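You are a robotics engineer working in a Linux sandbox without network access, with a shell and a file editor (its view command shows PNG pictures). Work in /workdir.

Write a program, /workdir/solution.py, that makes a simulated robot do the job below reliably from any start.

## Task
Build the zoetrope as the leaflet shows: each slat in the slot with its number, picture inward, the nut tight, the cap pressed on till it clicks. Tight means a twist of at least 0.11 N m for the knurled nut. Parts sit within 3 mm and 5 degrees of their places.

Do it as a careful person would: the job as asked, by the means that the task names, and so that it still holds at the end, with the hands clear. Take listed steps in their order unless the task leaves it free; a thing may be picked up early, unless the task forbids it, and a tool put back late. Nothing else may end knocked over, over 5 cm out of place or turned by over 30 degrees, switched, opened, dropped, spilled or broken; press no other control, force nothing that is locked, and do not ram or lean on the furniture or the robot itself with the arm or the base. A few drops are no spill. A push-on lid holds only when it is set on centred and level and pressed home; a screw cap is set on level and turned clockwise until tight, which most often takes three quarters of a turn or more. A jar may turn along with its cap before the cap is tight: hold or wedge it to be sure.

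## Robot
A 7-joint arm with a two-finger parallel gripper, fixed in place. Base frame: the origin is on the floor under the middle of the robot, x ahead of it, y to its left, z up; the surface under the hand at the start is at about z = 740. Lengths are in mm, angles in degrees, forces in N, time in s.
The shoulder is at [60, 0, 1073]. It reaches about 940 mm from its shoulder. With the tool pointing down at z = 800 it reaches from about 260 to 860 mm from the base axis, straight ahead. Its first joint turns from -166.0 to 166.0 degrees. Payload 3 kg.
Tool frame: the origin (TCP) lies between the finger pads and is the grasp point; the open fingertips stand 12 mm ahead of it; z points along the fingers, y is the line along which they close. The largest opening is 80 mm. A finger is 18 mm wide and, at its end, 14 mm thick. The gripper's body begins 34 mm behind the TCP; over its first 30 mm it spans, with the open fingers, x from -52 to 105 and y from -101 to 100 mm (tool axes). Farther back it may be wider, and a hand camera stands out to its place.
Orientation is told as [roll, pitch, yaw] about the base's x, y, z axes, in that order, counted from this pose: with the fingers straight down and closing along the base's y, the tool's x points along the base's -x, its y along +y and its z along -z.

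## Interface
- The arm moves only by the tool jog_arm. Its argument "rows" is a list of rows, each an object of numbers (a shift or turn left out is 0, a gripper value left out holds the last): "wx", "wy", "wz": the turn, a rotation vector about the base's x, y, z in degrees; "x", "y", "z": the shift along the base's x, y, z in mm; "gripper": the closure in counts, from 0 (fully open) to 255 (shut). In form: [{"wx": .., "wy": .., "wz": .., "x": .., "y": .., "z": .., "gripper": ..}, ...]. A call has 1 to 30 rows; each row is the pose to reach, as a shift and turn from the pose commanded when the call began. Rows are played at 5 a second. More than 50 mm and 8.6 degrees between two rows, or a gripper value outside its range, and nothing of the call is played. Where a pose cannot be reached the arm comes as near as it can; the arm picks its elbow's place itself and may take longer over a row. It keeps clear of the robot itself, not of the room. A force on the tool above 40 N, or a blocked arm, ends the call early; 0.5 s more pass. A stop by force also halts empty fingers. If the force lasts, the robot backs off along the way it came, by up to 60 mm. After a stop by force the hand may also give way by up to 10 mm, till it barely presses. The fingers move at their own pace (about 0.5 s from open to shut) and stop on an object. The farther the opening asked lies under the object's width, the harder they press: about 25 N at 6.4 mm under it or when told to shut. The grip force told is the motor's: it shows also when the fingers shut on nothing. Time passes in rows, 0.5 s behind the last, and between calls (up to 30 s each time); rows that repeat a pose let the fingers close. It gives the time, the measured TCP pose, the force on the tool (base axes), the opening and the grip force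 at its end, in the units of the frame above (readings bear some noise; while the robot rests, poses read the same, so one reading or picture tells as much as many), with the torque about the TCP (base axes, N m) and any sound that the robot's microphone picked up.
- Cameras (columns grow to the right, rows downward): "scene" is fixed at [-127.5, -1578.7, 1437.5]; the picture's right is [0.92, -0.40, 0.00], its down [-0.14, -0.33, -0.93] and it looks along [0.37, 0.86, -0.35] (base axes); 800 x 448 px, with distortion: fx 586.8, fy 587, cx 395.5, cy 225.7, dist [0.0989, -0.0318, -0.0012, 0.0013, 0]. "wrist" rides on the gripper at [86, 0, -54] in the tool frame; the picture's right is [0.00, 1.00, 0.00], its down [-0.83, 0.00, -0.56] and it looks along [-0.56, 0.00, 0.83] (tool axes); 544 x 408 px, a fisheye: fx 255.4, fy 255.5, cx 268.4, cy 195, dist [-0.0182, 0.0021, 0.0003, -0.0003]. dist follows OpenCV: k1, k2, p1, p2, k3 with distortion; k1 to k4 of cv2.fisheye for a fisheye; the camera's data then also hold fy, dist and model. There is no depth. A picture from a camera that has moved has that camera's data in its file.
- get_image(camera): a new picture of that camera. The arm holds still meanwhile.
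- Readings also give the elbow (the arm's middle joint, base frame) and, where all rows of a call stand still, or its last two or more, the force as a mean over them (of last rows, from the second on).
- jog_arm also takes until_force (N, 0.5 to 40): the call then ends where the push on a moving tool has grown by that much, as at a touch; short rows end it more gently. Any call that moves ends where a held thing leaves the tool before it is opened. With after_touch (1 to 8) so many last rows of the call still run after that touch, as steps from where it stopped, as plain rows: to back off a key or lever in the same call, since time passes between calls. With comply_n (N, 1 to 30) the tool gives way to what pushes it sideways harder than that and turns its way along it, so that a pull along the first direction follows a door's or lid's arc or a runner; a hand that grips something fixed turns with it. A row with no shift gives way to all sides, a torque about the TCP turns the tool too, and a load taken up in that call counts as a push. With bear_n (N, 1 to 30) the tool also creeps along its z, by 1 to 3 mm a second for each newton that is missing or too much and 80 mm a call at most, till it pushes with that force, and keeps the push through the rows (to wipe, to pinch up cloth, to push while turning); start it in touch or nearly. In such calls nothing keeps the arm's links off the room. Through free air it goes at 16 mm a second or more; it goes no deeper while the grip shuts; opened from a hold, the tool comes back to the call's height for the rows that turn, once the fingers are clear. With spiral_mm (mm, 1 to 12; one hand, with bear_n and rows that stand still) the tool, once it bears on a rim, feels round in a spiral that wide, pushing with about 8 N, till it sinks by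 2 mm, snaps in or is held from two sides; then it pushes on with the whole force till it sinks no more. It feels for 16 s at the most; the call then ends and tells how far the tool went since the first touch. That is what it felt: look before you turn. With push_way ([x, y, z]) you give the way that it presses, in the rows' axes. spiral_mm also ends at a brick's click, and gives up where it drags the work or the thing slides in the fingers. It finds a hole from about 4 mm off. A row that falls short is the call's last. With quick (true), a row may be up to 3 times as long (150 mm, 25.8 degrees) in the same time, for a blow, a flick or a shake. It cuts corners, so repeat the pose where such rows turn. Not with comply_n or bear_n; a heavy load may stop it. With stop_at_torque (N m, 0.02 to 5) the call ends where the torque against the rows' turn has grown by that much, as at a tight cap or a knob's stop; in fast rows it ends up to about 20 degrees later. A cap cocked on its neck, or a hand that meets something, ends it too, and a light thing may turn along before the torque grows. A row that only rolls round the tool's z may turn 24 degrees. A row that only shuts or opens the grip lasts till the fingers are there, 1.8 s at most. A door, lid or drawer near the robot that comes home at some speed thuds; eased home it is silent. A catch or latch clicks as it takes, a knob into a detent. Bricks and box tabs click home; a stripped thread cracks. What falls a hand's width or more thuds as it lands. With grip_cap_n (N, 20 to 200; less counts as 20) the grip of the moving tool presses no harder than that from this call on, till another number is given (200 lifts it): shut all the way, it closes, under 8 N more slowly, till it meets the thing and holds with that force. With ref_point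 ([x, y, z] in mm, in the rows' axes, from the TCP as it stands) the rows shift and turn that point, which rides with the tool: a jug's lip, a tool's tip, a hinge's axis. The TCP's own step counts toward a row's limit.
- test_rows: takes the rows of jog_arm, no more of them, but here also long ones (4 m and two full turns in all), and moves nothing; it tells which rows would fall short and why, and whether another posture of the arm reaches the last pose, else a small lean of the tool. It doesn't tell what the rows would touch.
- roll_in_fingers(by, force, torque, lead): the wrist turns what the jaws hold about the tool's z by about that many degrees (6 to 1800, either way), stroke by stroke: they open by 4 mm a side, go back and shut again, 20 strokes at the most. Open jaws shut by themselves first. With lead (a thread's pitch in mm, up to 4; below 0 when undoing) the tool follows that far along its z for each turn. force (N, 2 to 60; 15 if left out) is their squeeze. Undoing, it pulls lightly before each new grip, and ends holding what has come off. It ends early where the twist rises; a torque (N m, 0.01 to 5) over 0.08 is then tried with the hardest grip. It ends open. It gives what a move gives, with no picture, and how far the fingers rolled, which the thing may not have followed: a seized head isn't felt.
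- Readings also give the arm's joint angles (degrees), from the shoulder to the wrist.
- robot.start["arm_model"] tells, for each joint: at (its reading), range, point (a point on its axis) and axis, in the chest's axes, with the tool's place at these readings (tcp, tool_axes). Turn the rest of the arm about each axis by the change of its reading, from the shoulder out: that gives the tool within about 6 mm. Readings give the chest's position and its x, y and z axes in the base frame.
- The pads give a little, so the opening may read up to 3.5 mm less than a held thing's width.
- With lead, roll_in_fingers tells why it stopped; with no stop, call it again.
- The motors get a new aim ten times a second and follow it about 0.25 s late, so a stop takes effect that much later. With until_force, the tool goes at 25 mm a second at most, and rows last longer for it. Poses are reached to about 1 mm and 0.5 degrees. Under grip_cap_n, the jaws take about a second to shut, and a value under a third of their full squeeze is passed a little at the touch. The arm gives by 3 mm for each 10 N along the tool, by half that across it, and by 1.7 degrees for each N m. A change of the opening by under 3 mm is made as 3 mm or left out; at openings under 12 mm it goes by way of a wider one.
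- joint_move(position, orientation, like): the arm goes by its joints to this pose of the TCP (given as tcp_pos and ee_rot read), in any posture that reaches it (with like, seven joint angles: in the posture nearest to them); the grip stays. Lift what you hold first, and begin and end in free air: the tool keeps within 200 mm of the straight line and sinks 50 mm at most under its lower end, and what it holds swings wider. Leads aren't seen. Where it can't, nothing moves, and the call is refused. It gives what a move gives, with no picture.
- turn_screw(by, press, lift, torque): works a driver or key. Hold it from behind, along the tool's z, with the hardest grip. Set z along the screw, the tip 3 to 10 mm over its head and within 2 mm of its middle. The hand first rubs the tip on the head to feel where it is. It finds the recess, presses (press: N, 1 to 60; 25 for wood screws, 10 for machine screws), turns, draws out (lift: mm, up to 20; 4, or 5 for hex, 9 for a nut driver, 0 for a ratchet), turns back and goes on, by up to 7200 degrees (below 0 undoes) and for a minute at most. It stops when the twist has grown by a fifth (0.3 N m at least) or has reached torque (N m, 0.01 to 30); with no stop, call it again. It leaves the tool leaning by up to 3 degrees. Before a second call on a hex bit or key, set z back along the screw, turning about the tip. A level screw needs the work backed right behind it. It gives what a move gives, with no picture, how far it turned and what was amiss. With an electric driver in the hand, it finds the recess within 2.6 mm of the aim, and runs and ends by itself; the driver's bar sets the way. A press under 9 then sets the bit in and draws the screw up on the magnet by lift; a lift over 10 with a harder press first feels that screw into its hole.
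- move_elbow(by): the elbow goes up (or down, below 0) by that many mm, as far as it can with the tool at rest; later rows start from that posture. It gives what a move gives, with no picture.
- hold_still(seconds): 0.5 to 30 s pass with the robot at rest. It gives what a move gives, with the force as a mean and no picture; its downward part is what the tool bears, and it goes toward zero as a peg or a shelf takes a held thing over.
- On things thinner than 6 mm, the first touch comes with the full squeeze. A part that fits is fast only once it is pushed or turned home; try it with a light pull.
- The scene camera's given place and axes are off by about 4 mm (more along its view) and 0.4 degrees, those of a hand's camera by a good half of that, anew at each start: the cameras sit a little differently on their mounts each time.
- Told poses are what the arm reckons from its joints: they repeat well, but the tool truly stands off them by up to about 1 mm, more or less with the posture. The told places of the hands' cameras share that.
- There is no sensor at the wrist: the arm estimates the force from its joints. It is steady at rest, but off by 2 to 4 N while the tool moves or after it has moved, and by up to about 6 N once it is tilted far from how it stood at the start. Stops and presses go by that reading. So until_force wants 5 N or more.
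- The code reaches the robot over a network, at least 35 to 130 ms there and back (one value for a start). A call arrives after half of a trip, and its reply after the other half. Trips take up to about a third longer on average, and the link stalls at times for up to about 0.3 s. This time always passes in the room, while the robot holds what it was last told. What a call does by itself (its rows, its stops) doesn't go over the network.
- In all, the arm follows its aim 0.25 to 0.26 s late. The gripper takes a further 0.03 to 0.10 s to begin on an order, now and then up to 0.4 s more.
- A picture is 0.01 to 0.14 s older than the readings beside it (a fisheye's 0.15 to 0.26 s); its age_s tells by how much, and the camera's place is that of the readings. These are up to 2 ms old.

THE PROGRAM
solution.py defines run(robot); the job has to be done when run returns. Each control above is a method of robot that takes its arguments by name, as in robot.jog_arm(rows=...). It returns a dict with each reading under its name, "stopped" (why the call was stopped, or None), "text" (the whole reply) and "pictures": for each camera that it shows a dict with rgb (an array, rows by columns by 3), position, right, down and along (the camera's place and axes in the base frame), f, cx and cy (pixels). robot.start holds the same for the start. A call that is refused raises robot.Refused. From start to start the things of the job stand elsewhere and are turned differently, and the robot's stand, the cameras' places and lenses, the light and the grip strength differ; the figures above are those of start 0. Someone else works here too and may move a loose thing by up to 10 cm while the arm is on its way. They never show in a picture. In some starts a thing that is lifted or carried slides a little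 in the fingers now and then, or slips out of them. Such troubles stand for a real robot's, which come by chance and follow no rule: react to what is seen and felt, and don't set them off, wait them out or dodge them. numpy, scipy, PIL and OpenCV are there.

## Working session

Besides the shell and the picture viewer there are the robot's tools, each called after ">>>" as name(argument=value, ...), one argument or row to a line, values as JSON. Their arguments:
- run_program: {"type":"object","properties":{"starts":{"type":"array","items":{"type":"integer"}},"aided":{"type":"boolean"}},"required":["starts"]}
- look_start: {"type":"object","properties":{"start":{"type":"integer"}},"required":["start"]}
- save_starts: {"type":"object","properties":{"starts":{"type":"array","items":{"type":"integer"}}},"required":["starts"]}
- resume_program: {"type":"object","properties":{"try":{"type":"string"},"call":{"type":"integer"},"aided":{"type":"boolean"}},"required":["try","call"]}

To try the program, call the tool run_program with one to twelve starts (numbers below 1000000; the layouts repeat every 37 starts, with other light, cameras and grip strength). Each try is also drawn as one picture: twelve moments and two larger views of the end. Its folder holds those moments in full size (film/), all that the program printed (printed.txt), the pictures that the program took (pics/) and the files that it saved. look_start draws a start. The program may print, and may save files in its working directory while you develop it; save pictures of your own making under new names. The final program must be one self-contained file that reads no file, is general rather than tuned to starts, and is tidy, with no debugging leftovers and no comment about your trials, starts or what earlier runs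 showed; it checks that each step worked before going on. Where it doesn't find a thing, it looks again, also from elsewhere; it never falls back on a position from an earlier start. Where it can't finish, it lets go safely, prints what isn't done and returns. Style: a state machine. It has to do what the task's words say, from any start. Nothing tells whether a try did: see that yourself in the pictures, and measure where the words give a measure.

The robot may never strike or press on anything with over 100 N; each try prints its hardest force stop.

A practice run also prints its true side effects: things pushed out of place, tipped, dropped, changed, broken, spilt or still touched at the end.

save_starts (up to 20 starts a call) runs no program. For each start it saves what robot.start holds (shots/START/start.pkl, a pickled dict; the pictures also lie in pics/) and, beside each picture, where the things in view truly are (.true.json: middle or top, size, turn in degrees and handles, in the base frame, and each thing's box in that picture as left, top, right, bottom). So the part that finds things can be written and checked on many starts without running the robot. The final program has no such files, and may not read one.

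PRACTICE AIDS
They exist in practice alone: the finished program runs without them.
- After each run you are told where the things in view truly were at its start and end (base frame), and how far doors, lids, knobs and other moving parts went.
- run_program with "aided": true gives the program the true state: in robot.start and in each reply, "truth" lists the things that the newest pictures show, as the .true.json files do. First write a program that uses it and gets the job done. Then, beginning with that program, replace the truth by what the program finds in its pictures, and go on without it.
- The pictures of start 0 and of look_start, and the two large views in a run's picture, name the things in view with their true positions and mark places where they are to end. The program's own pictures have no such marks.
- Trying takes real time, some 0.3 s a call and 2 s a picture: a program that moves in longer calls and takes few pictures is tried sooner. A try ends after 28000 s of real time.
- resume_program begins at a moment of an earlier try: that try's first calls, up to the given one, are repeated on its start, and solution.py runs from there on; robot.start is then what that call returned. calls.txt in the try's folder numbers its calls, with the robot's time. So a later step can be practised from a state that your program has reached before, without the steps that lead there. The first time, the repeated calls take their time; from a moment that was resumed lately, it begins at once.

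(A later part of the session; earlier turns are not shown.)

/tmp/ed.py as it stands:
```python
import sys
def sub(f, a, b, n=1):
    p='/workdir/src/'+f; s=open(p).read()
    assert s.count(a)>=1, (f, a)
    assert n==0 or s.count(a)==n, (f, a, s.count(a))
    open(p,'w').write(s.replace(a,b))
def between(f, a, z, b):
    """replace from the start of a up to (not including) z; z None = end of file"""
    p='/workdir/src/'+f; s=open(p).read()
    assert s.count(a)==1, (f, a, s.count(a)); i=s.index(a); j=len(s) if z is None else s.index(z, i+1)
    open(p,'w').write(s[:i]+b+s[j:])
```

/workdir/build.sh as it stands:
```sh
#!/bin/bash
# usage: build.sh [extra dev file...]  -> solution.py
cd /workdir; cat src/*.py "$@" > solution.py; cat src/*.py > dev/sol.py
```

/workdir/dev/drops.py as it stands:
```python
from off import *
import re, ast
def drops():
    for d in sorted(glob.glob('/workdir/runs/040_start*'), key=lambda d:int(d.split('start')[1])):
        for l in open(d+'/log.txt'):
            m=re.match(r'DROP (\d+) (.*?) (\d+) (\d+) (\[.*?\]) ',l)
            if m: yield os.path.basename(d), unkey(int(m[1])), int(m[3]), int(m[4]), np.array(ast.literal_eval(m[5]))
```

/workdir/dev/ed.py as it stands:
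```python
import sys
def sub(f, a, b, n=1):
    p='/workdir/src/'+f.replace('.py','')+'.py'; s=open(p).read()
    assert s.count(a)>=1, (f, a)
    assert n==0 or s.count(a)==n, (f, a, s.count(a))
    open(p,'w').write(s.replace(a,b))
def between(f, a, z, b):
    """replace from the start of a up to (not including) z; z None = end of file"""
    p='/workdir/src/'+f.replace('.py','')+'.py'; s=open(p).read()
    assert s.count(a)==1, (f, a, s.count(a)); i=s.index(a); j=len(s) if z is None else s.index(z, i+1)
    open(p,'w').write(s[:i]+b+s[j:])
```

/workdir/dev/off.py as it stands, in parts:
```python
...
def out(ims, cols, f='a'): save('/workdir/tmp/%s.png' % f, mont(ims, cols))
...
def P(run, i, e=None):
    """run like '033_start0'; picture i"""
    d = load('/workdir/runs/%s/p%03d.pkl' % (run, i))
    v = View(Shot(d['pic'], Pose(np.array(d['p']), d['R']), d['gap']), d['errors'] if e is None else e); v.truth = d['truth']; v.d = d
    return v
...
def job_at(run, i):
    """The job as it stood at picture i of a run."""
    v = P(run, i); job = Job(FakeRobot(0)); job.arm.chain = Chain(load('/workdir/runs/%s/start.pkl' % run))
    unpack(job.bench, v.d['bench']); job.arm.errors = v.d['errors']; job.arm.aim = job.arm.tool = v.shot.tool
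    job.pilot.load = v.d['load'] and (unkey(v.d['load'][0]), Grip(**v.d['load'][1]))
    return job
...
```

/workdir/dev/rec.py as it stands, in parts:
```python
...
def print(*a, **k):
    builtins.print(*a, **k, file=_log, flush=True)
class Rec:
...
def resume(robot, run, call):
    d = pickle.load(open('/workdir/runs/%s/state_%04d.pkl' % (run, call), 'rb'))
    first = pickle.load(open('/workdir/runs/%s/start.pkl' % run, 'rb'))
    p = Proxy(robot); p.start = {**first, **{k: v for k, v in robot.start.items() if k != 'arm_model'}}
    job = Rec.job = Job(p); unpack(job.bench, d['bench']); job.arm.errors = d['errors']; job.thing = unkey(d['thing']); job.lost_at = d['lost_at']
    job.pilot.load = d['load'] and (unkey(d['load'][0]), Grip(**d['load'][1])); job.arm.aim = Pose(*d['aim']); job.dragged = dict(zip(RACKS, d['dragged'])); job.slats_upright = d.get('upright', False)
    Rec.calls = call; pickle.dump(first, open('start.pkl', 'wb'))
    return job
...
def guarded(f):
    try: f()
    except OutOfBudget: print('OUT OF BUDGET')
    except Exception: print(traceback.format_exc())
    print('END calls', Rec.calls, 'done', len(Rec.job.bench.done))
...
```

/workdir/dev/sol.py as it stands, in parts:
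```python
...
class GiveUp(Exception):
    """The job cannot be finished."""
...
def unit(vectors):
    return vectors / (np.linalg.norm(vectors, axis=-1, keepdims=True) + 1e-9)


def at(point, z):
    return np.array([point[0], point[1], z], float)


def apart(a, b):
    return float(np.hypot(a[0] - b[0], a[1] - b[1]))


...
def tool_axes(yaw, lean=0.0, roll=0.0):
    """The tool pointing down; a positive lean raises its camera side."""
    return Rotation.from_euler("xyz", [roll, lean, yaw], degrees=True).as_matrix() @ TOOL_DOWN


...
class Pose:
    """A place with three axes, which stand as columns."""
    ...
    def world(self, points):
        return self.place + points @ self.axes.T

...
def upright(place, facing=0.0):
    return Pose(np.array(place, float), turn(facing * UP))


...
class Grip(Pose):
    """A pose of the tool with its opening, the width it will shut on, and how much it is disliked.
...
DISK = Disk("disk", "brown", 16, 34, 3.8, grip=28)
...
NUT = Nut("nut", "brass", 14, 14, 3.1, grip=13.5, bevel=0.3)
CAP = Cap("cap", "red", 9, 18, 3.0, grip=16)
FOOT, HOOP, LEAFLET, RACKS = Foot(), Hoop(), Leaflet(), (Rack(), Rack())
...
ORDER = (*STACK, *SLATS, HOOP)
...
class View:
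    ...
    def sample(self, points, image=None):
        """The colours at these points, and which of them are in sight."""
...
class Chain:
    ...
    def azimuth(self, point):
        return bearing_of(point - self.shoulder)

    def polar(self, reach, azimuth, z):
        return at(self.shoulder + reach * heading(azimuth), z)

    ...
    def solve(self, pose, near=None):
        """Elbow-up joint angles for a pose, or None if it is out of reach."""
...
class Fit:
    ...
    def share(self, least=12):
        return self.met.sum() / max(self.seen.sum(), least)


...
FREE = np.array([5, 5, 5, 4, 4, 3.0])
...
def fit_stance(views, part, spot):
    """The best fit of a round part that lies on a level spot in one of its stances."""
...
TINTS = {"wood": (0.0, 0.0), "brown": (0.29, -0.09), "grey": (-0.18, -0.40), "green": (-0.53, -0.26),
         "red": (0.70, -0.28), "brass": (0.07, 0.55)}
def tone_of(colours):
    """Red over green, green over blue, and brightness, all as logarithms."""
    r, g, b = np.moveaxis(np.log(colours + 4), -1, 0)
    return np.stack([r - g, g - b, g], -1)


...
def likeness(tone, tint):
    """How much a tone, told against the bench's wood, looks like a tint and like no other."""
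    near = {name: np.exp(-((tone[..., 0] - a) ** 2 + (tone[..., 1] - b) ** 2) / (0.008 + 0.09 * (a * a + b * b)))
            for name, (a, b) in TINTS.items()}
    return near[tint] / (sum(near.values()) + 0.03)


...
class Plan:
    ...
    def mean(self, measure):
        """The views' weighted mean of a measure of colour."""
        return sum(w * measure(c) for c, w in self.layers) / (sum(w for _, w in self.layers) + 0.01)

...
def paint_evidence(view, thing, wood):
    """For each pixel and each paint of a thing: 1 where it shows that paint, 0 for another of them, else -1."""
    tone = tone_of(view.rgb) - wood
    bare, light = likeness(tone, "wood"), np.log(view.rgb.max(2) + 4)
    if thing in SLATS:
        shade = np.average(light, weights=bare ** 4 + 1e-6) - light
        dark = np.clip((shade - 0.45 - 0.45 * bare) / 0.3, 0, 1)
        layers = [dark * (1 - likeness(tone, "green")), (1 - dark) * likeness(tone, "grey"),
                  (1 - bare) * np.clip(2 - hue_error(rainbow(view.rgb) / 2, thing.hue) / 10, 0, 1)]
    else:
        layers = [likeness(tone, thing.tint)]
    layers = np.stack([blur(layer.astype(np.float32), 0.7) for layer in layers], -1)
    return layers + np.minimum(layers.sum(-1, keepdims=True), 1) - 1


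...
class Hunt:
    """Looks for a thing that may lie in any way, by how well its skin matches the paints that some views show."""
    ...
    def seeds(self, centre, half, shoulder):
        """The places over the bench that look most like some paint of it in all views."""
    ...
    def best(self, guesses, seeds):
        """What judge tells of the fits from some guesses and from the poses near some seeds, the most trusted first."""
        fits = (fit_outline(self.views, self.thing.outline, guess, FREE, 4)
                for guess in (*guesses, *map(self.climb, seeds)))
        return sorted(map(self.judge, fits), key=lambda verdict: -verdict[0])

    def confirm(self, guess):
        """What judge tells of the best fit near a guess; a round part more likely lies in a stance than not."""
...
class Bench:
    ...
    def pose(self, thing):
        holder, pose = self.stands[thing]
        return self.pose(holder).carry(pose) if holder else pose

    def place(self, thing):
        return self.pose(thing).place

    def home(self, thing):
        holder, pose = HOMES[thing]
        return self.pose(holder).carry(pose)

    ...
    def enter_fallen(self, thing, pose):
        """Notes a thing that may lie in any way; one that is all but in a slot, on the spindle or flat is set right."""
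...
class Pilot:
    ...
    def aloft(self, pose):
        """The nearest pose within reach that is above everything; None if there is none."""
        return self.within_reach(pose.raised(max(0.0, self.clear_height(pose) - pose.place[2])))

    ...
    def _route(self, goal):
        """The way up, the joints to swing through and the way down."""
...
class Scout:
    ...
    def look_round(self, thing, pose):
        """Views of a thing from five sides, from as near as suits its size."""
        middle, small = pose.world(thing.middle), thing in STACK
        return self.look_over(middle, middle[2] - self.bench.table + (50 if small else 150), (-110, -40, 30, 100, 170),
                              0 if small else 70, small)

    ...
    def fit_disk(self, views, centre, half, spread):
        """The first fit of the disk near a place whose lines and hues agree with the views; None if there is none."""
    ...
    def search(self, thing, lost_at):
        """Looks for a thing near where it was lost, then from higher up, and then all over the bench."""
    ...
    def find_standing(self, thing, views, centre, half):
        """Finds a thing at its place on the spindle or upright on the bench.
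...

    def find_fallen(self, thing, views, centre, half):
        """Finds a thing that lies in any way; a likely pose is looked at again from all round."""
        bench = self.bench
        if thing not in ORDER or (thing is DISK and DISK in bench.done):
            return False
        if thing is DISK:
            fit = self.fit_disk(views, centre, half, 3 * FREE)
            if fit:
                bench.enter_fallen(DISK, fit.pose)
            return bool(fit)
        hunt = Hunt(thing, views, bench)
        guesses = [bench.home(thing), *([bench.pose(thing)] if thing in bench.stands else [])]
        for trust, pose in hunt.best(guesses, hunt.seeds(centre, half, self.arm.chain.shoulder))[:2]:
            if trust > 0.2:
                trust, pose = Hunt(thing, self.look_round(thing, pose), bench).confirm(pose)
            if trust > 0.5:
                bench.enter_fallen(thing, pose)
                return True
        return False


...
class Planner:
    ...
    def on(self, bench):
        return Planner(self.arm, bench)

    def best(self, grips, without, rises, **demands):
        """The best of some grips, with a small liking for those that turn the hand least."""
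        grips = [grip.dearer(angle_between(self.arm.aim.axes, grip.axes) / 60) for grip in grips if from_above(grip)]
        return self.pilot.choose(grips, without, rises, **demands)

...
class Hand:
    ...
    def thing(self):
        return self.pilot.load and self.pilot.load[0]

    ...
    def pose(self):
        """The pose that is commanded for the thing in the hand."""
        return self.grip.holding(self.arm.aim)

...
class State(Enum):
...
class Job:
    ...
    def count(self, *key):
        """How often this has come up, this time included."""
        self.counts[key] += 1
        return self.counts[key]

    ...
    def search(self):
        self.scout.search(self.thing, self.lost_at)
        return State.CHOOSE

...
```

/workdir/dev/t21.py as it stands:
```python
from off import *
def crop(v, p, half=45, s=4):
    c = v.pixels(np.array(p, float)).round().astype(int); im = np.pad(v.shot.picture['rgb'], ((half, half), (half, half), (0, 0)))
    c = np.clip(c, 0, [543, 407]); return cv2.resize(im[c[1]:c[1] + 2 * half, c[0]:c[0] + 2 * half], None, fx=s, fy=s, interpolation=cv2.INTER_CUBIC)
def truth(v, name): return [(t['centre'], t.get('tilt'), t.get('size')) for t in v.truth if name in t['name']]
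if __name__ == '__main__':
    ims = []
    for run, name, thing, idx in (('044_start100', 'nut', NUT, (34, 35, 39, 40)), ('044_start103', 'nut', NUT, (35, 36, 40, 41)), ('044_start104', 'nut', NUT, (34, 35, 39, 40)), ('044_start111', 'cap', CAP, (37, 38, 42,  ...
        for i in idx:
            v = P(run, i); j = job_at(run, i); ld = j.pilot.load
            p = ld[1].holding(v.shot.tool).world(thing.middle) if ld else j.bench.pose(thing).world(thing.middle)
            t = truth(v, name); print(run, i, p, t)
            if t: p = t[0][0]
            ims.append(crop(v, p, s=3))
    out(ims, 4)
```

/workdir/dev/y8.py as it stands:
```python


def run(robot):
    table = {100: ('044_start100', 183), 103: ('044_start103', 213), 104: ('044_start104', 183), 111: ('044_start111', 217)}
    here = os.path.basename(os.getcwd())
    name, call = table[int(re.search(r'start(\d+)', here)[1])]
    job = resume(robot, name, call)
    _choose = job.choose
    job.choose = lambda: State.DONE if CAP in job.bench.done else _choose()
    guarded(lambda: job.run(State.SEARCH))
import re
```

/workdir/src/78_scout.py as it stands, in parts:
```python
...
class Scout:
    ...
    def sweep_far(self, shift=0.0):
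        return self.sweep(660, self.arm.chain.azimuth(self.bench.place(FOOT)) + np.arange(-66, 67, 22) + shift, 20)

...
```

```bash
cd /workdir/dev; cat > t25.py <<'E'
from drops import *
from t21 import crop
ims=[]
run='045_start100'
for i in (4,5,6,7,8): ims.append(crop(P(run,i),[669,-40,746],45,3))
for i in (45,46,47,48,92): ims.append(crop(P(run,i),[529,75,750],45,3))
out(ims,5)
E
python3 t25.py
```

```text
(no output)
```

View /workdir/tmp/a.png

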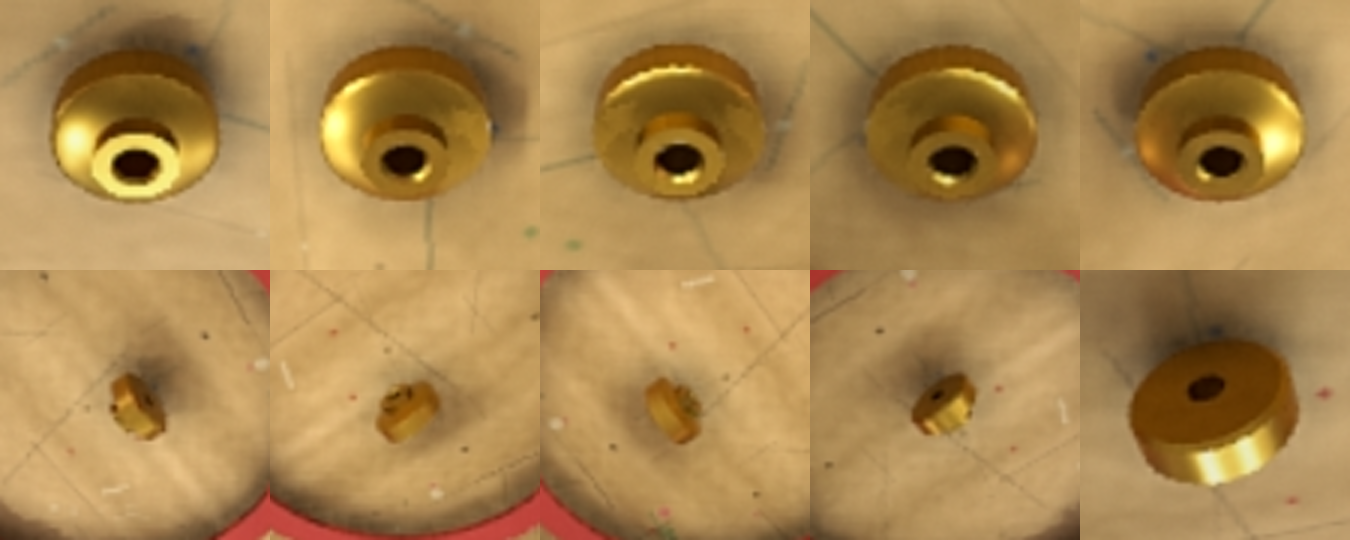

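```bash
cd /workdir/dev; cat > t29.py <<'E'
from t18 import *
run='045_start100'
def tones(run, idx, thing, p):
    vs=[P(run,i) for i in idx]; j=job_at(run,idx[0]); f=fit_stance(vs,thing,at(p,j.bench.table)); T=[]
    pts,n,_=thing.skin
    for v in vs:
        ok=(n@f.pose.axes.T@unit(v.origin-f.pose.place))>0.4*np.linalg.norm(n,axis=1)
        c,sh=v.sample(f.pose.world(pts*0.9+0.1*thing.middle)[None]); T.append((tone_of(c[0])-j.bench.wood)[ok&sh[0]])
    T=np.concatenate(T); print(run,idx[0],thing.name,'tilt %.0f share %.2f'%(f.pose.tilt,f.share()),'rg',np.percentile(T[:,0],[5,25,50,75,95]),'gb',np.percentile(T[:,1],[5,25,50,75,95]),'like',{k:round(float(likeness(T,k).mean()),2) for k in TINTS})
tones(run,range(4,9),NUT,[669,-40]); tones(run,range(45,49),NUT,[529,75]); tones(run,[92],NUT,[529,75])
tones('044_start103',[40],NUT,[729,220]); tones('044_start104',[39],NUT,[703,-59]); tones('044_start111',[42],CAP,[374,-487]); tones('040_start18',range(23,29),CAP,[718,146]); tones('040_start23',range(30,36),NUT,[337,-90])
job=job_at(run,91); job.arm.joints=job.arm.chain.solve(job.arm.aim); job.pilot.chain=job.arm.chain
az=job.arm.chain.azimuth(job.bench.place(FOOT))
for a in np.clip(az+np.arange(-66,67,22),-105,105):
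    p=Pose(job.arm.chain.polar(660,a,job.bench.table+320),tool_axes(a,20)); q=job.pilot.aloft(p)
    try: job.pilot._route(Grip(q.place,q.axes)); print(a,'ok')
    except Exception as e: print(a,q and q.place,e)
E
python3 t29.py; grep -n "^5[5-9][0-9]" ../runs/045_start100/calls.txt | cut -c1-200 | tail -22
```

```text
045_start100 4 nut tilt 180 share 0.70 rg [-0.11  0.08  0.13  0.24  0.32] gb [0.21 0.62 0.75 1.39 1.95] like {'wood': 0.01, 'brown': 0.0, 'grey': 0.0, 'green': 0.0, 'red': 0.0, 'brass': 0.49}
045_start100 45 nut tilt 90 share 0.68 rg [0.   0.07 0.13 0.25 0.29] gb [0.33 0.5  0.68 1.06 1.51] like {'wood': 0.0, 'brown': 0.0, 'grey': 0.0, 'green': 0.0, 'red': 0.0, 'brass': 0.62}
045_start100 92 nut tilt 90 share 0.89 rg [-0.22 -0.18  0.09  0.32  0.33] gb [-0.18  0.02  0.6   1.76  1.9 ] like {'wood': 0.11, 'brown': 0.0, 'grey': 0.1, 'green': 0.06, 'red': 0.0, 'brass': 0.19}
044_start103 40 nut tilt 180 share 0.74 rg [-0.01  0.09  0.12  0.23  0.26] gb [0.38 0.71 0.8  1.4  1.68] like {'wood': 0.0, 'brown': 0.0, 'grey': 0.0, 'green': 0.0, 'red': 0.0, 'brass': 0.49}
044_start104 39 nut tilt 180 share 0.71 rg [-0.08  0.08  0.14  0.25  0.29] gb [0.29 0.58 0.73 1.3  1.7 ] like {'wood': 0.0, 'brown': 0.0, 'grey': 0.02, 'green': 0.02, 'red': 0.0, 'brass': 0.51}
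044_start111 42 cap tilt 90 share 0.83 rg [0.41 0.76 0.83 0.85 0.89] gb [-0.43 -0.34 -0.25 -0.13  0.03] like {'wood': 0.0, 'brown': 0.0, 'grey': 0.0, 'green': 0.0, 'red': 0.92, 'brass': 0.0}
040_start18 23 cap tilt 180 share 0.89 rg [0.71 0.75 0.78 0.81 0.84] gb [-0.34 -0.32 -0.3  -0.28 -0.25] like {'wood': 0.0, 'brown': 0.0, 'grey': 0.0, 'green': 0.0, 'red': 0.97, 'brass': 0.0}
040_start23 30 nut tilt 0 share 0.79 rg [0.08 0.1  0.11 0.12 0.14] gb [0.68 0.72 0.76 0.81 0.87] like {'wood': 0.0, 'brown': 0.0, 'grey': 0.0, 'green': 0.0, 'red': 0.0, 'brass': 0.85}
-25.618585761230996 ok
-3.618585761230996 ok
18.381414238769004 ok
40.381414238769004 ok
62.381414238769004 ok
84.381414238769 ok
105.0 ok
578:578 1036.0 s joint_move
579:579 1036.8 s jog_arm
580:580 1037.9 s hold_still
581:581 1038.0 s get_image
582:582 1038.9 s jog_arm
583:583 1041.3 s joint_move
584:584 1042.3 s jog_arm
585:585 1043.4 s hold_still
586:586 1043.5 s get_image
587:587 1053.4 s hold_still
588:588 1054.7 s jog_arm
589:589 1055.9 s jog_arm
590:590 1057.0 s jog_arm
591:591 1058.0 s jog_arm
592:592 1059.7 s joint_move
593:593 1061.2 s jog_arm
594:594 1062.3 s hold_still
595:595 1062.5 s get_image
596:596 1064.4 s jog_arm
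597:597 1065.4 s jog_arm
598:598 1073.2 s joint_move
599:599 1074.3 s hold_still
```

```bash
cd /workdir/dev; cat > t29.py <<'E'
from t18 import *
run='045_start100'
for i in (88,89,90,91):
    job=job_at(run,i); ch=job.pilot.chain=job.arm.chain; job.arm.joints=ch.solve(job.arm.aim)
    print(i,job.arm.aim.place,job.arm.aim.facing,job.arm.joints, P(run,i).d['call'])
print(ch.limits)
vs=[]
job.pilot.travel=lambda g: job.pilot._route(g)
job.arm.look=lambda: 1
print(job.scout.sweep_far())
E
python3 t29.py; grep -n "refused" ../runs/045_start100/log.txt | head; grep -n "def sweep_far" -A3 ../src/78_scout.py;  grep -n "def search" -A14 ../src/78_scout.py
```

```text
88 [424.  334.8 857.5] -177.4 [ 42.6   12.88   0.   138.58   0.14  28.62  39.89] 571
89 [424.1 334.3 856.8] -107.2 [ 42.55  12.96   0.   138.56   0.26  28.66 -30.47] 576
90 [424.1 334.5 887.2] -37.300000000000026 [  42.55    8.74    0.    138.5     0.16   32.88 -100.27] 581
91 [424.1 334.2 857.2] 32.69999999999998 [  42.53   12.89    0.    138.63    0.04   28.59 -170.19] 586
[[-164.  164.]
 [ -99.   99.]
 [-164.  164.]
 [   6.  174.]
 [-164.  164.]
 [ -33.  179.]
 [-209.  119.]]
[1, 1, 1, 1, 1, 1, 1]
53:    def sweep_far(self, shift=0.0):
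54-        return self.sweep(660, self.arm.chain.azimuth(self.bench.place(FOOT)) + np.arange(-66, 67, 22) + shift, 20)
55-
56-    def plan(self, views, centre, height, half, step):
253:    def search(self, thing, lost_at):
254-        """Looks for a thing near where it was lost, then from higher up, and then all over the bench."""
255-        bench, views = self.bench, []
256-        centre = bench.place(thing if thing in bench.stands else FOOT) if lost_at is None else lost_at
257-        self.just_found = thing
258-        for look, half in ((partial(self.look_over, centre, 230), 170), (partial(self.look_over, centre, 330), 380),
259-                           (self.sweep_near, 700), (self.sweep_far, 900)):
260-            views += look()
261-            if self.find_standing(thing, views, centre, half) or self.find_fallen(thing, views, centre, half):
262-                return
263-        raise GiveUp(f"the {thing.name} is not to be found")
264-
265-    def find_standing(self, thing, views, centre, half):
266-        """Finds a thing at its place on the spindle or upright on the bench.
267-
```

```bash
cd /workdir/dev; python3 - <<'E'
from ed import *
sub('65_hunt', '''        layers = [likeness(tone, thing.tint)]
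''', '''        layers = [likeness(np.minimum(tone, [0.8, 0.65, 9]), thing.tint)]
''')
sub('65_hunt', '''1 where it shows that paint, 0 for another of them, else -1."""
''', '''1 where it shows that paint, 0 for another of them, else -1.

    In the shade a tint may be deeper than it is in the light.
    """
''')
between('78_scout', '    def search(self, thing, lost_at):', '    def find_standing(', '''    def search(self, thing, lost_at):
        """Looks for a thing near where it was lost, then from higher up, and then all over the bench."""
        bench, views, misses = self.bench, [], []
        centre = bench.place(thing if thing in bench.stands else FOOT) if lost_at is None else lost_at
        self.just_found = thing
        for look, half in ((partial(self.look_over, centre, 230), 170), (partial(self.look_over, centre, 330), 380),
                           (self.sweep_near, 700), (self.sweep_far, 900)):
            with suppress(Setback):
                views += look()
                if self.find_standing(thing, views, centre, half) or self.find_fallen(thing, views, centre, half, misses):
                    return
        raise GiveUp(f"the {thing.name} is not to be found")

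''')
between('78_scout', '    def find_fallen(', None, '''    def find_fallen(self, thing, views, centre, half, misses):
        """Finds a thing that lies in any way; the likeliest poses are looked at again from all round.

        The places where that shows nothing are added to the misses, and are less likely from then on.
        """
        bench = self.bench
        if thing not in ORDER or (thing is DISK and DISK in bench.done):
            return False
        if thing is DISK:
            fit = self.fit_disk(views, centre, half, 3 * FREE)
            if fit:
                bench.enter_fallen(DISK, fit.pose)
            return bool(fit)

        def promise(verdict):
            trust, pose = verdict
            return trust * 0.6 ** sum(apart(pose.world(thing.middle), miss) < 25 for miss in misses)

        hunt = Hunt(thing, views, bench)
        guesses = [bench.home(thing), *([bench.pose(thing)] if thing in bench.stands else [])]
        verdicts = hunt.best(guesses, hunt.seeds(centre, half, self.arm.chain.shoulder))
        for _ in range(2):
            verdict = max(verdicts, key=promise)
            if promise(verdict) < 0.17:
                break
            misses.append(verdict[1].world(thing.middle))
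            with suppress(Setback):
                trust, pose = Hunt(thing, self.look_round(thing, verdict[1]), bench).confirm(verdict[1])
                if trust > 0.5:
                    bench.enter_fallen(thing, pose)
                    return True
        return False


''')
E
cd ..; ./build.sh; cd dev; cat > t29.py <<'E'
from t18 import *
run='045_start100'
for idx,p,near in ((range(0,4),[637,-10,900],0),(range(4,9),[669,-40,740],1),(range(45,49),[523,73,750],0),([92],[529,75,740],1),(range(53,58),[422,339,812],1),(range(70,75),[420,333,812],1),(range(58,63),[434,320,812],1)):
    vs=[P(run,i) for i in idx]; j=job_at(run,idx[0]); h=Hunt(NUT,vs,j.bench)
    r=[h.confirm(upright(p))] if near else h.best([],h.seeds(np.array(p,float),170,j.arm.chain.shoulder))
    print(idx,[(round(float(t),2),q.world(NUT.middle).round().tolist(),round(q.tilt)) for t,q in r])
E
python3 t29.py; python3 t14.py r
```

```text
range(0, 4) [(0.61, [669.0, -40.0, 746.0], 176)]
range(4, 9) [(0.69, [669.0, -40.0, 746.0], 180)]
range(45, 49) [(0.74, [528.0, 74.0, 752.0], 89)]
[92] [(0.68, [529.0, 74.0, 753.0], 89)]
range(53, 58) [(0.24, [436.0, 320.0, 822.0], 169)]
range(70, 75) [(0.27, [421.0, 333.0, 810.0], 13)]
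range(58, 63) [(0.25, [441.0, 310.0, 809.0], 2)]
0 7 cap 0.59 0.35 0.31 m 0.43 tilt 7 None
1 7 nut 0.80 0.47 -0.49 m 0.87 tilt 6 None
4 12 bearing 0.86 0.44 0.33 m 0.83 tilt 7 0 [-2. -1. -1.]
7 13 cap 0.78 0.39 0.36 m 0.48 tilt 9 None
8 13 bearing 0.80 0.41 0.39 m 0.83 tilt 5 0 [ 0. -1. -3.]
11 15 column 0.75 -0.14 -0.38 m 0.57 tilt 1 None
12 15 nut 0.78 0.47 -0.44 m 0.87 tilt 1 None
15 17 column 0.66 -0.07 -0.21 m 0.65 tilt 90 90 [-1. -1. -3.]
16 17 bearing 0.79 0.72 0.31 m 0.84 tilt 1 0 [-1.  0. -3.]
19 18 cap 0.90 0.85 0.35 m 0.66 tilt 177 None
20 18 nut 0.49 -0.00 -0.37 m 0.84 tilt 166 None
23 20 column 0.74 -0.01 -0.13 m 0.60 tilt 2 0 [-0.  1. -0.]
24 20 collar 0.84 0.84 0.18 m 0.82 tilt 4 0 [-1.  1. -2.]
27 22 cap 0.74 0.72 0.19 m 0.47 tilt 3 None
28 22 bearing 0.82 0.81 0.45 m 0.83 tilt 1 0 [ 1. -2. -1.]
31 23 cap 0.74 0.37 0.33 m 0.48 tilt 4 None
32 23 nut 0.81 0.81 0.29 m 0.88 tilt 6 None
35 26 cap 0.72 0.34 0.29 m 0.46 tilt 33 None
38 28 column 0.71 -0.06 -0.09 m 0.55 tilt 0 0 [-0.  0. -0.]
39 28 nut 0.61 -0.20 -0.36 m 0.59 tilt 175 None
42 30 column 0.76 -0.00 -0.11 m 0.59 tilt 2 0 [ 0.  1. -1.]
43 30 nut 0.80 0.78 -0.75 m 0.87 tilt 3 None
48 0 column 0.46 -0.00 -0.09 m 0.59 tilt 86 90 [ 1.  2. -7.]
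```

```bash
cd /workdir; sed -i 's/^    _choose = job.choose/    Rec.budget = 450; _choose = job.choose/' dev/y8.py; ./build.sh dev/rec.py dev/y8.py
```

```text
(no output)
```

>>> resume_program(
  try="044_start100",
  call=183,
  aided=true,
)

```text
start 100: the program ran to its end; ended at 725 s after 186 calls; force stops 1, the hardest at 40 N; side effects: none; picture: runs/046_start100/film.png
truly, at the start (base frame, mm): iron foot middle [388.0, 279.0, 809.0], turned -177.0 degrees; wooden column middle [79.0, 555.0, 758.0], turned -131.0 degrees; thrust bearing middle [-5.0, 532.0, 745.0], turned -145.0 degrees; slotted drum disk middle [187.0, 428.0, 757.0], turned 35.0 degrees; nylon collar middle [648.0, 153.0, 744.0], turned 33.0 degrees; picture slat middle [679.0, 231.0, 794.0], turned -39.0 degrees; picture slat middle [246.0, 639.0, 794.0], turned -47.0 degrees; picture slat middle [760.0, 165.0, 794.0], turned -39.0 degrees; picture slat middle [316.0, 563.0, 794.0], turned -47.0 degrees; picture slat middle [387.0, 487.0, 794.0], turned -47.0 degrees; picture slat middle [840.0, 99.0, 794.0], turned -39.0 degrees; picture slat middle [210.0, 678.0, 794.0], turned -47.0 degrees; picture slat middle [720.0, 198.0, 794.0], turned -39.0 degrees; picture slat middle [351.0, 525.0, 794.0], turned -47.0 degrees; picture slat middle [800.0, 132.0, 794.0], turned -39.0 degrees; picture slat middle [281.0, 601.0, 794.0], turned -47.0 degrees
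truly, at the end (base frame, mm): iron foot middle [388.0, 279.0, 809.0], turned -179.0 degrees; slotted drum disk middle [388.0, 279.0, 825.0], turned 29.0 degrees; nylon collar middle [388.0, 279.0, 846.0], turned 60.0 degrees; picture slat middle [679.0, 231.0, 794.0], turned -39.0 degrees; picture slat middle [246.0, 639.0, 794.0], turned -47.0 degrees; picture slat middle [760.0, 165.0, 794.0], turned -39.0 degrees; picture slat middle [316.0, 563.0, 794.0], turned -47.0 degrees; picture slat middle [387.0, 487.0, 794.0], turned -47.0 degrees; picture slat middle [840.0, 99.0, 794.0], turned -39.0 degrees; picture slat middle [210.0, 678.0, 794.0], turned -47.0 degrees; picture slat middle [720.0, 198.0, 794.0], turned -39.0 degrees; picture slat middle [351.0, 525.0, 794.0], turned -47.0 degrees; picture slat middle [800.0, 132.0, 794.0], turned -39.0 degrees; picture slat middle [281.0, 601.0, 794.0], turned -47.0 degrees; picture slat middle [639.0, 264.0, 794.0], turned -39.0 degrees; rim hoop middle [514.0, 70.0, 747.0], turned -131.0 degrees
```

>>> resume_program(
  try="044_start111",
  call=217,
  aided=true,
)

```text
start 111: the program ran to its end; ended at 615 s after 97 calls; force stops 0; side effects: none; picture: runs/047_start111/film.png
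truly, at the start (base frame, mm): iron foot middle [463.0, 12.0, 809.0], turned 15.0 degrees; wooden column middle [498.0, 369.0, 758.0], turned -89.0 degrees; thrust bearing middle [677.0, 202.0, 745.0], turned 76.0 degrees; slotted drum disk middle [396.0, 229.0, 757.0], turned -88.0 degrees; nylon collar middle [635.0, -464.0, 744.0], turned -85.0 degrees; picture slat middle [554.0, -214.0, 794.0], turned -84.0 degrees; picture slat middle [565.0, 363.0, 794.0], turned -90.0 degrees; picture slat middle [564.0, -317.0, 794.0], turned -84.0 degrees; picture slat middle [565.0, 259.0, 794.0], turned -90.0 degrees; picture slat middle [565.0, 155.0, 794.0], turned -90.0 degrees; picture slat middle [575.0, -421.0, 794.0], turned -84.0 degrees; picture slat middle [565.0, 415.0, 794.0], turned -90.0 degrees; picture slat middle [559.0, -266.0, 794.0], turned -84.0 degrees; picture slat middle [565.0, 207.0, 794.0], turned -90.0 degrees; picture slat middle [570.0, -369.0, 794.0], turned -84.0 degrees; picture slat middle [565.0, 311.0, 794.0], turned -90.0 degrees
truly, at the end (base frame, mm): iron foot middle [463.0, 12.0, 809.0], turned 15.0 degrees; slotted drum disk middle [463.0, 12.0, 825.0], turned -90.0 degrees; nylon collar middle [463.0, 12.0, 846.0], turned -144.0 degrees; picture slat middle [554.0, -214.0, 794.0], turned -84.0 degrees; picture slat middle [564.0, -317.0, 794.0], turned -84.0 degrees; picture slat middle [565.0, 259.0, 794.0], turned -90.0 degrees; picture slat middle [565.0, 155.0, 794.0], turned -90.0 degrees; picture slat middle [575.0, -421.0, 794.0], turned -84.0 degrees; picture slat middle [565.0, 415.0, 794.0], turned -90.0 degrees; picture slat middle [559.0, -266.0, 794.0], turned -84.0 degrees; picture slat middle [565.0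, 207.0, 794.0], turned -90.0 degrees; picture slat middle [570.0, -369.0, 794.0], turned -84.0 degrees; picture slat middle [548.0, -162.0, 794.0], turned -84.0 degrees; rim hoop middle [384.0, -223.0, 747.0], turned -6.0 degrees; knurled nut middle [463.0, 12.0, 859.0], turned 81.0 degrees; spindle cap middle [463.0, 12.0, 877.0], turned 158.0 degrees
```

```bash
cd /workdir; for d in runs/046* runs/047*; do echo == $d; head -60 $d/log.txt | cut -c1-200; done
```

```text
== runs/046_start100
  TROUBLE it takes too many steps
SEARCH nut t=272 p=0 c=183
   hunt p4 0.72 0.53 0.00 [669. -39. 741.] tilt 2
   hunt p9 0.71 0.70 0.69 0.69 [669. -40. 746.] tilt 179
   confirm 0.70 [669. -40. 746.] tilt 180
   FOUND nut None [669. -40. 746.] tilt 180
   slow SEARCH 8
FETCH nut t=332 p=9 c=221
   grip nut tilt 24 cost 810 w 28 False
SET_DOWN nut t=352 p=9 c=230
   down at [522.  73. 760.] tool tilt 54 thing tilt 102
FETCH nut t=372 p=9 c=238
  TROUBLE the nut is not where it was
SEARCH nut t=372 p=9 c=238
   hunt p13 0.73 0.12 -0.65 [528.  74. 752.] tilt 89
   hunt p18 0.68 0.67 0.67 0.67 [528.  74. 753.] tilt 89
   confirm 0.67 [528.  74. 753.] tilt 90
   FOUND nut None [528.  74. 753.] tilt 90
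   slow SEARCH 9
FETCH nut t=430 p=18 c=276
   grip nut tilt 24 cost 270 w 28 False
SET_DOWN nut t=449 p=18 c=285
   down at [508.  77. 751.] tool tilt 48 thing tilt 18
FETCH nut t=471 p=18 c=293
THREAD nut t=485 p=19 c=303
   sink 18.4 of 24.0 [388.  279.1 875.9] [-0.1, -0.6, 1.9]
TIGHTEN nut t=498 p=20 c=310
   ! 315 roll_in_fingers t=659 [387.9, 279.5, 864.0] 40.6 the twist at the wrist rose to the torque asked for [] 0.7 
   twist True [0.09, 0.31, 0.2, 0.18, 0.58] grip 42.3
FETCH cap t=676 p=21 c=330
THREAD cap t=691 p=22 c=340
   sink 7.4 of 12.0 [388.2 279.  875.9] [0.7, -1.6, 1.1]
PRESS cap t=704 p=23 c=349
   ! 364 jog_arm t=721 [389.4, 279.4, 898.7] 0.0 stopped in row 2: the force on the tool passed its limit at 40 N (the readings are from after the stop); the commanded pose is now the measured one ['h
END calls 369 done 6
== runs/047_start111
  TROUBLE it takes too many steps
SEARCH cap t=468 p=0 c=217
   hunt p4 0.51 0.50 0.00 [ 374. -488.  752.] tilt 5
   hunt p9 0.71 0.46 0.46 0.39 [ 374. -490.  748.] tilt 91
   confirm 0.68 [ 374. -490.  748.] tilt 90
   FOUND cap None [ 374. -490.  748.] tilt 90
   slow SEARCH 6
FETCH cap t=530 p=9 c=255
   grip cap tilt 24 cost 270 w 18 False
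SET_DOWN cap t=547 p=9 c=264
   down at [ 385. -481.  753.] tool tilt 48 thing tilt 18
FETCH cap t=562 p=9 c=272
FETCH cap t=569 p=10 c=277
THREAD cap t=581 p=11 c=287
   sink 7.4 of 12.0 [462.8  12.2 876.5] [-1.0, -0.4, 0.7]
PRESS cap t=595 p=12 c=296
   ! 309 jog_arm t=610 [463.3, 11.7, 898.4] 0.0  ['heard: snap'] 18.0 
END calls 314 done 6
```

```bash
cd /workdir; grep -n -B8 -A14 "! 571" runs/044_start110/log.txt | cut -c1-260; sed -n 560,576p runs/044_start110/calls.txt; grep -A12 "^STRAIGHTEN\|^INSPECT" runs/044_start105/log.txt | tail -22 | cut -c1-200
```

```text
47-SEAT_SLAT slat 9 t=824 p=67 c=490
48-FETCH slat 10 t=847 p=69 c=503
49-   grip slat 10 tilt 8 cost 9 w 5 True
50-SEAT_SLAT slat 10 t=863 p=70 c=517
51-FETCH slat 11 t=884 p=72 c=531
52-   grip slat 11 tilt 16 cost 16 w 5 True
53-SEAT_SLAT slat 11 t=901 p=73 c=545
54-FETCH slat 12 t=921 p=75 c=558
55:   ! 571 jog_arm t=936 [307.3, -547.9, 833.9] 6.6 stopped in row 1: the force on the tool passed its limit at 40 N (the readings are from after the stop); the commanded pose is now the measured one [] 0.5 
56-SEAT_SLAT slat 12 t=938 p=76 c=572
57-   HAND slat 12 p 77 off [2.3 0.3 0.2] tilt 0 gap 5.0
58-STRAIGHTEN hoop t=958 p=78 c=587
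59-   leans [ 4.   4.   4.   4.   0.1 -0.2 -0.5 -0.5 -0.2 -0.4 -0.5 -0.2] p 80
60-STRAIGHTEN hoop t=1009 p=80 c=622
61-   leans [ 3.8  3.8 -0.2  1.3 -0.1 -0.2 -0.8 -0.7 -0.5 -0.6 -0.6 -0.2] p 82
62-STRAIGHTEN hoop t=1040 p=82 c=643
63-   leans [ 4.  -0.2  0.   0.   0.  -0.2 -0.5 -0.5 -0.2 -0.6 -0.5 -0.2] p 84
64-STRAIGHTEN hoop t=1062 p=84 c=657
65-   leans [-4.  -0.5 -0.2 -0.2  0.  -0.2 -0.7 -0.8 -0.2 -0.6 -0.4 -0.2] p 86
66-STRAIGHTEN hoop t=1085 p=86 c=671
67-   leans [ 1.5 -0.5 -0.5 -0.1 -0.1 -0.2 -0.5 -0.8 -0.2 -0.6 -0.6 -0.2] p 88
68-FETCH hoop t=1098 p=88 c=679
69-SEAT_HOOP hoop t=1114 p=89 c=689
560 922.6 s jog_arm
561 926.4 s joint_move
562 927.4 s jog_arm
563 928.5 s hold_still
564 928.5 s get_image
565 929.6 s jog_arm
566 930.9 s joint_move
567 932.1 s jog_arm
568 932.9 s jog_arm
569 934.7 s jog_arm
570 935.7 s jog_arm
571 936.5 s jog_arm
572 937.8 s jog_arm
573 939.6 s jog_arm
574 943.0 s joint_move
575 943.8 s jog_arm
576 944.9 s hold_still
STRAIGHTEN hoop t=937 p=78 c=570
   leans [ 4.1  4.2  4.   4.2  4.2  0.   0.5  0.2  0.  -0.2 -0.5 -0.2] p 80
STRAIGHTEN hoop t=998 p=80 c=612
   leans [-3.6  0.  -0.2 -0.2 -1.2  0.  -0.1  0.2  0.2 -0.5 -0.5 -0.2] p 82
STRAIGHTEN hoop t=1019 p=82 c=626
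   leans [ 1.6  0.  -0.5 -0.2 -1.   0.  -0.1  0.   0.2 -0.5 -0.8 -0.5] p 84
FETCH hoop t=1034 p=84 c=634
SEAT_HOOP hoop t=1051 p=85 c=644
INSPECT None t=1068 p=87 c=657
   leans [-3.8  0.   0.   0.   0.2 -0.2 -2.6  0.2  0.2 -0.2 -1.2 -1.2] p 89
   hoop [-0.9 -0.6  1. ] tilt 0.3 share 0.81
INSPECT None t=1107 p=89 c=677
   leans [-2.4 -0.5 -0.5 -0.5  0.  -1.2  0.9  0.   0.  -0.5 -0.5 -3. ] p 91
   hoop [-0.9 -0.8  0.7] tilt 0.3 share 0.75
INSPECT None t=1133 p=91 c=691
   leans [-0.4  0.  -0.8 -1.  -1.  -2.5 -0.6  0.   0.  -0.5 -0.2 -1.5] p 93
   hoop [0.  1.7 0.8] tilt 0.3 share 0.72
END calls 699 done 19
```

```bash
cd /workdir; cat > dev/y9.py <<'E'


def run(robot):
    start = int(re.search(r'start(\d+)', os.path.basename(os.getcwd()))[1])
    Rec.budget = 450
    if start == 111:
        job = resume(robot, '044_start111', 187)
        _w = job.hand.wring
        job.hand.wring = lambda twist: _w(twist) and job.count('sabotage') > 3
        _choose = job.choose
        job.choose = lambda: State.DONE if NUT in job.bench.done else _choose()
        guarded(lambda: job.run(State.TIGHTEN))
    else:
        job = resume(robot, '042_start2', 703)
        thing = job.thing
        _choose = job.choose
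        job.choose = lambda: State.DONE if thing in job.bench.done else _choose()
        job.scout.just_found = thing
        guarded(lambda: job.run(State.FETCH))
import re
E
./build.sh dev/rec.py dev/y9.py; grep -n -B12 -A8 "c=703" runs/042_start2/log.txt | cut -c1-200
```

```text
90-FETCH slat 9 t=1108 p=105 c=656
91-   grip slat 9 tilt 8 cost 9 w 5 True
92-SEAT_SLAT slat 9 t=1123 p=106 c=670
93-   ! 673 jog_arm t=1128 [573.7, 175.3, 1014.8] 17.0  ['heard: thud'] -0.7 
94-  TROUBLE DROPPED slat 9 at [ 574.  175. 1015.]
95-RECOVER slat 9 t=1129 p=106 c=674
96-  TROUBLE DROPPED slat 9 at [ 574.  175. 1015.]
97-SEARCH slat 9 t=1133 p=106 c=676
98-   hunt p110 0.95 0.95 0.32 0.31 0.30 0.07 -0.13 [506. 239. 741.] tilt 91 true tilt 90 err [ 0. -0. -1.]
99-   hunt p114 0.93 0.93 0.93 0.93 [506. 239. 741.] tilt 91 true tilt 90 err [-0.  0. -1.]
100-   FOUND slat 9 None [506. 239. 742.] tilt 90 true tilt 90 err [-0.  0. -0.]
101-   slow SEARCH 8
102:FETCH slat 9 t=1176 p=114 c=703
103:SHIFT_RACK slat 9 t=1176 p=114 c=703
104-  TROUBLE there is no way to take hold of the slat 9
105:GIVE_UP slat 9 t=1176 p=114 c=703
106-   SKIP slat 9 [([506.0, 239.0, 742.0], -163.0, 90)]
107:FETCH slat 10 t=1176 p=114 c=703
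108-SEAT_SLAT slat 10 t=1200 p=115 c=717
109-FETCH slat 11 t=1219 p=117 c=730
110-SEAT_SLAT slat 11 t=1237 p=118 c=744
111-   ! 747 jog_arm t=1242 [600.8, 211.2, 1018.6] 17.0  ['heard: thud'] 1.0 
112-  TROUBLE DROPPED slat 11 at [ 601.  211. 1019.]
113-RECOVER slat 11 t=1243 p=118 c=748
114-  TROUBLE DROPPED slat 11 at [ 601.  211. 1019.]
115-SEARCH slat 11 t=1247 p=118 c=750
```

>>> resume_program(
  try="044_start111",
  call=187,
  aided=true,
)

```text
start 111: the program ran to its end; ended at 961 s after 124 calls; force stops 0; side effects: none; picture: runs/048_start111/film.png
truly, at the start (base frame, mm): iron foot middle [463.0, 12.0, 809.0], turned 15.0 degrees; wooden column middle [498.0, 369.0, 758.0], turned -89.0 degrees; thrust bearing middle [677.0, 202.0, 745.0], turned 76.0 degrees; slotted drum disk middle [396.0, 229.0, 757.0], turned -88.0 degrees; nylon collar middle [635.0, -464.0, 744.0], turned -85.0 degrees; picture slat middle [554.0, -214.0, 794.0], turned -84.0 degrees; picture slat middle [565.0, 363.0, 794.0], turned -90.0 degrees; picture slat middle [564.0, -317.0, 794.0], turned -84.0 degrees; picture slat middle [565.0, 259.0, 794.0], turned -90.0 degrees; picture slat middle [565.0, 155.0, 794.0], turned -90.0 degrees; picture slat middle [575.0, -421.0, 794.0], turned -84.0 degrees; picture slat middle [565.0, 415.0, 794.0], turned -90.0 degrees; picture slat middle [559.0, -266.0, 794.0], turned -84.0 degrees; picture slat middle [565.0, 207.0, 794.0], turned -90.0 degrees; picture slat middle [570.0, -369.0, 794.0], turned -84.0 degrees; picture slat middle [565.0, 311.0, 794.0], turned -90.0 degrees
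truly, at the end (base frame, mm): iron foot middle [460.0, 11.0, 809.0], turned -5.0 degrees; slotted drum disk middle [460.0, 11.0, 825.0], turned -109.0 degrees; nylon collar middle [460.0, 11.0, 846.0], turned -163.0 degrees; picture slat middle [554.0, -214.0, 794.0], turned -84.0 degrees; picture slat middle [565.0, 363.0, 794.0], turned -90.0 degrees; picture slat middle [564.0, -317.0, 794.0], turned -84.0 degrees; picture slat middle [565.0, 259.0, 794.0], turned -90.0 degrees; picture slat middle [565.0, 155.0, 794.0], turned -90.0 degrees; picture slat middle [575.0, -421.0, 794.0], turned -84.0 degrees; picture slat middle [565.0, 415.0, 794.0], turned -90.0 degrees; picture slat middle [559.0, -266.0, 794.0], turned -84.0 degrees; picture slat middle [565.0, 207.0, 794.0], turned -90.0 degrees; picture slat middle [570.0, -369.0, 794.0], turned -84.0 degrees; picture slat middle [565.0, 311.0, 794.0], turned -90.0 degrees; picture slat middle [548.0, -162.0, 794.0], turned -84.0 degrees; rim hoop middle [384.0, -223.0, 747.0], turned -6.0 degrees
```

>>> resume_program(
  try="042_start2",
  call=703,
  aided=true,
)

```text
start 2: the program ran to its end; ended at 1217 s after 27 calls; force stops 0; side effects: none; picture: runs/049_start2/film.png
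truly, at the start (base frame, mm): iron foot middle [480.0, 50.0, 809.0], turned -90.0 degrees; wooden column middle [392.0, 553.0, 758.0], turned -172.0 degrees; thrust bearing middle [352.0, 435.0, 745.0], turned 73.0 degrees; slotted drum disk middle [417.0, 283.0, 757.0], turned 180.0 degrees; nylon collar middle [401.0, -423.0, 744.0], turned 161.0 degrees; picture slat middle [544.0, -190.0, 794.0], turned -91.0 degrees; picture slat middle [587.0, 397.0, 794.0], turned -93.0 degrees; picture slat middle [542.0, -294.0, 794.0], turned -91.0 degrees; picture slat middle [581.0, 293.0, 794.0], turned -93.0 degrees; picture slat middle [576.0, 189.0, 794.0], turned -93.0 degrees; picture slat middle [540.0, -398.0, 794.0], turned -91.0 degrees; picture slat middle [590.0, 449.0, 794.0], turned -93.0 degrees; picture slat middle [543.0, -242.0, 794.0], turned -91.0 degrees; picture slat middle [579.0, 241.0, 794.0], turned -93.0 degrees; picture slat middle [541.0, -346.0, 794.0], turned -91.0 degrees; picture slat middle [584.0, 345.0, 794.0], turned -93.0 degrees
truly, at the end (base frame, mm): iron foot middle [480.0, 50.0, 809.0], turned -91.0 degrees; slotted drum disk middle [480.0, 50.0, 825.0], turned 179.0 degrees; nylon collar middle [480.0, 50.0, 846.0], turned 160.0 degrees; picture slat middle [479.0, -41.0, 862.0], turned 179.0 degrees; picture slat middle [434.0, -28.0, 862.0], turned 149.0 degrees; picture slat middle [401.0, 5.0, 862.0], turned 119.0 degrees; picture slat middle [389.0, 51.0, 862.0], turned 89.0 degrees; picture slat middle [404.0, 95.0, 862.0], turned 59.0 degrees; picture slat middle [437.0, 127.0, 862.0], turned 29.0 degrees; picture slat middle [481.0, 138.0, 862.0], turned -1.0 degrees; picture slat middle [527.0, 128.0, 862.0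], turned -31.0 degrees; picture slat middle [506.0, 239.0, 742.0], turned -163.0 degrees; picture slat middle [568.0, 49.0, 862.0], turned -91.0 degrees; picture slat middle [584.0, 345.0, 794.0], turned -93.0 degrees; picture slat middle [543.0, -138.0, 794.0], turned -91.0 degrees; rim hoop middle [366.0, -157.0, 747.0], turned -76.0 degrees
```

```bash
cd /workdir; for d in runs/048* runs/049*; do echo == $d; head -70 $d/log.txt | cut -c1-220; done
```

```text
== runs/048_start111
TIGHTEN nut t=279 p=0 c=187
   ! 192 roll_in_fingers t=436 [462.0, 12.1, 865.9] 40.8 the twist at the wrist rose to the torque asked for [] 1.2 
   twist True [0.22, 0.37, 0.33, 0.35, 0.6] grip 27.5
  TROUBLE the nut is not tight
RECOVER nut t=448 p=0 c=203
FETCH nut t=453 p=0 c=206
TIGHTEN nut t=462 p=1 c=214
   ! 215 roll_in_fingers t=473 [461.5, 11.8, 866.0] 41.2 the twist at the wrist rose to the torque asked for [] 0.0 
   twist True [0.26, 0.68, 0.56, 0.59, 0.58] grip 28.3
  TROUBLE the nut is not tight
RECOVER nut t=486 p=1 c=226
FETCH nut t=491 p=1 c=229
TIGHTEN nut t=500 p=2 c=237
   ! 238 roll_in_fingers t=511 [461.4, 12.5, 866.1] 41.2 the twist at the wrist rose to the torque asked for [] -0.1 
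   twist True [0.32, 0.59, 0.46, 0.46, 0.54] grip 27.6
  TROUBLE the nut is not tight
RECOVER nut t=524 p=2 c=249
FETCH nut t=528 p=2 c=252
UNSCREW nut t=538 p=3 c=260
   ! 264 roll_in_fingers t=738 [462.1, 12.1, 880.1] 25.6 it has come off its thread and is still held [] -0.6 
SET_DOWN nut t=742 p=3 c=266
   down at [383. 172. 754.] tool tilt 0 thing tilt 0
FETCH nut t=762 p=3 c=274
THREAD nut t=775 p=4 c=284
   sink 18.3 of 24.0 [460.8  11.1 876.5] [0.4, -1.1, 0.8]
TIGHTEN nut t=788 p=5 c=291
   ! 296 roll_in_fingers t=944 [460.7, 11.5, 867.3] 40.6 the twist at the wrist rose to the torque asked for [] 0.3 
   twist True [0.14, 0.3, 0.29, 0.27, 0.54] grip 28.0
END calls 311 done 5
== runs/049_start2
FETCH slat 10 t=1176 p=0 c=703
SEAT_SLAT slat 10 t=1197 p=1 c=717
END calls 730 done 16
```

```bash
cd /workdir; sed -i 's/^        thing = job.thing/        thing = job.thing = SLATS[8]; job.bench.done.remove(thing); job.bench.away.discard(thing)/' dev/y9.py; ./build.sh dev/rec.py dev/y9.py
```

```text
(no output)
```

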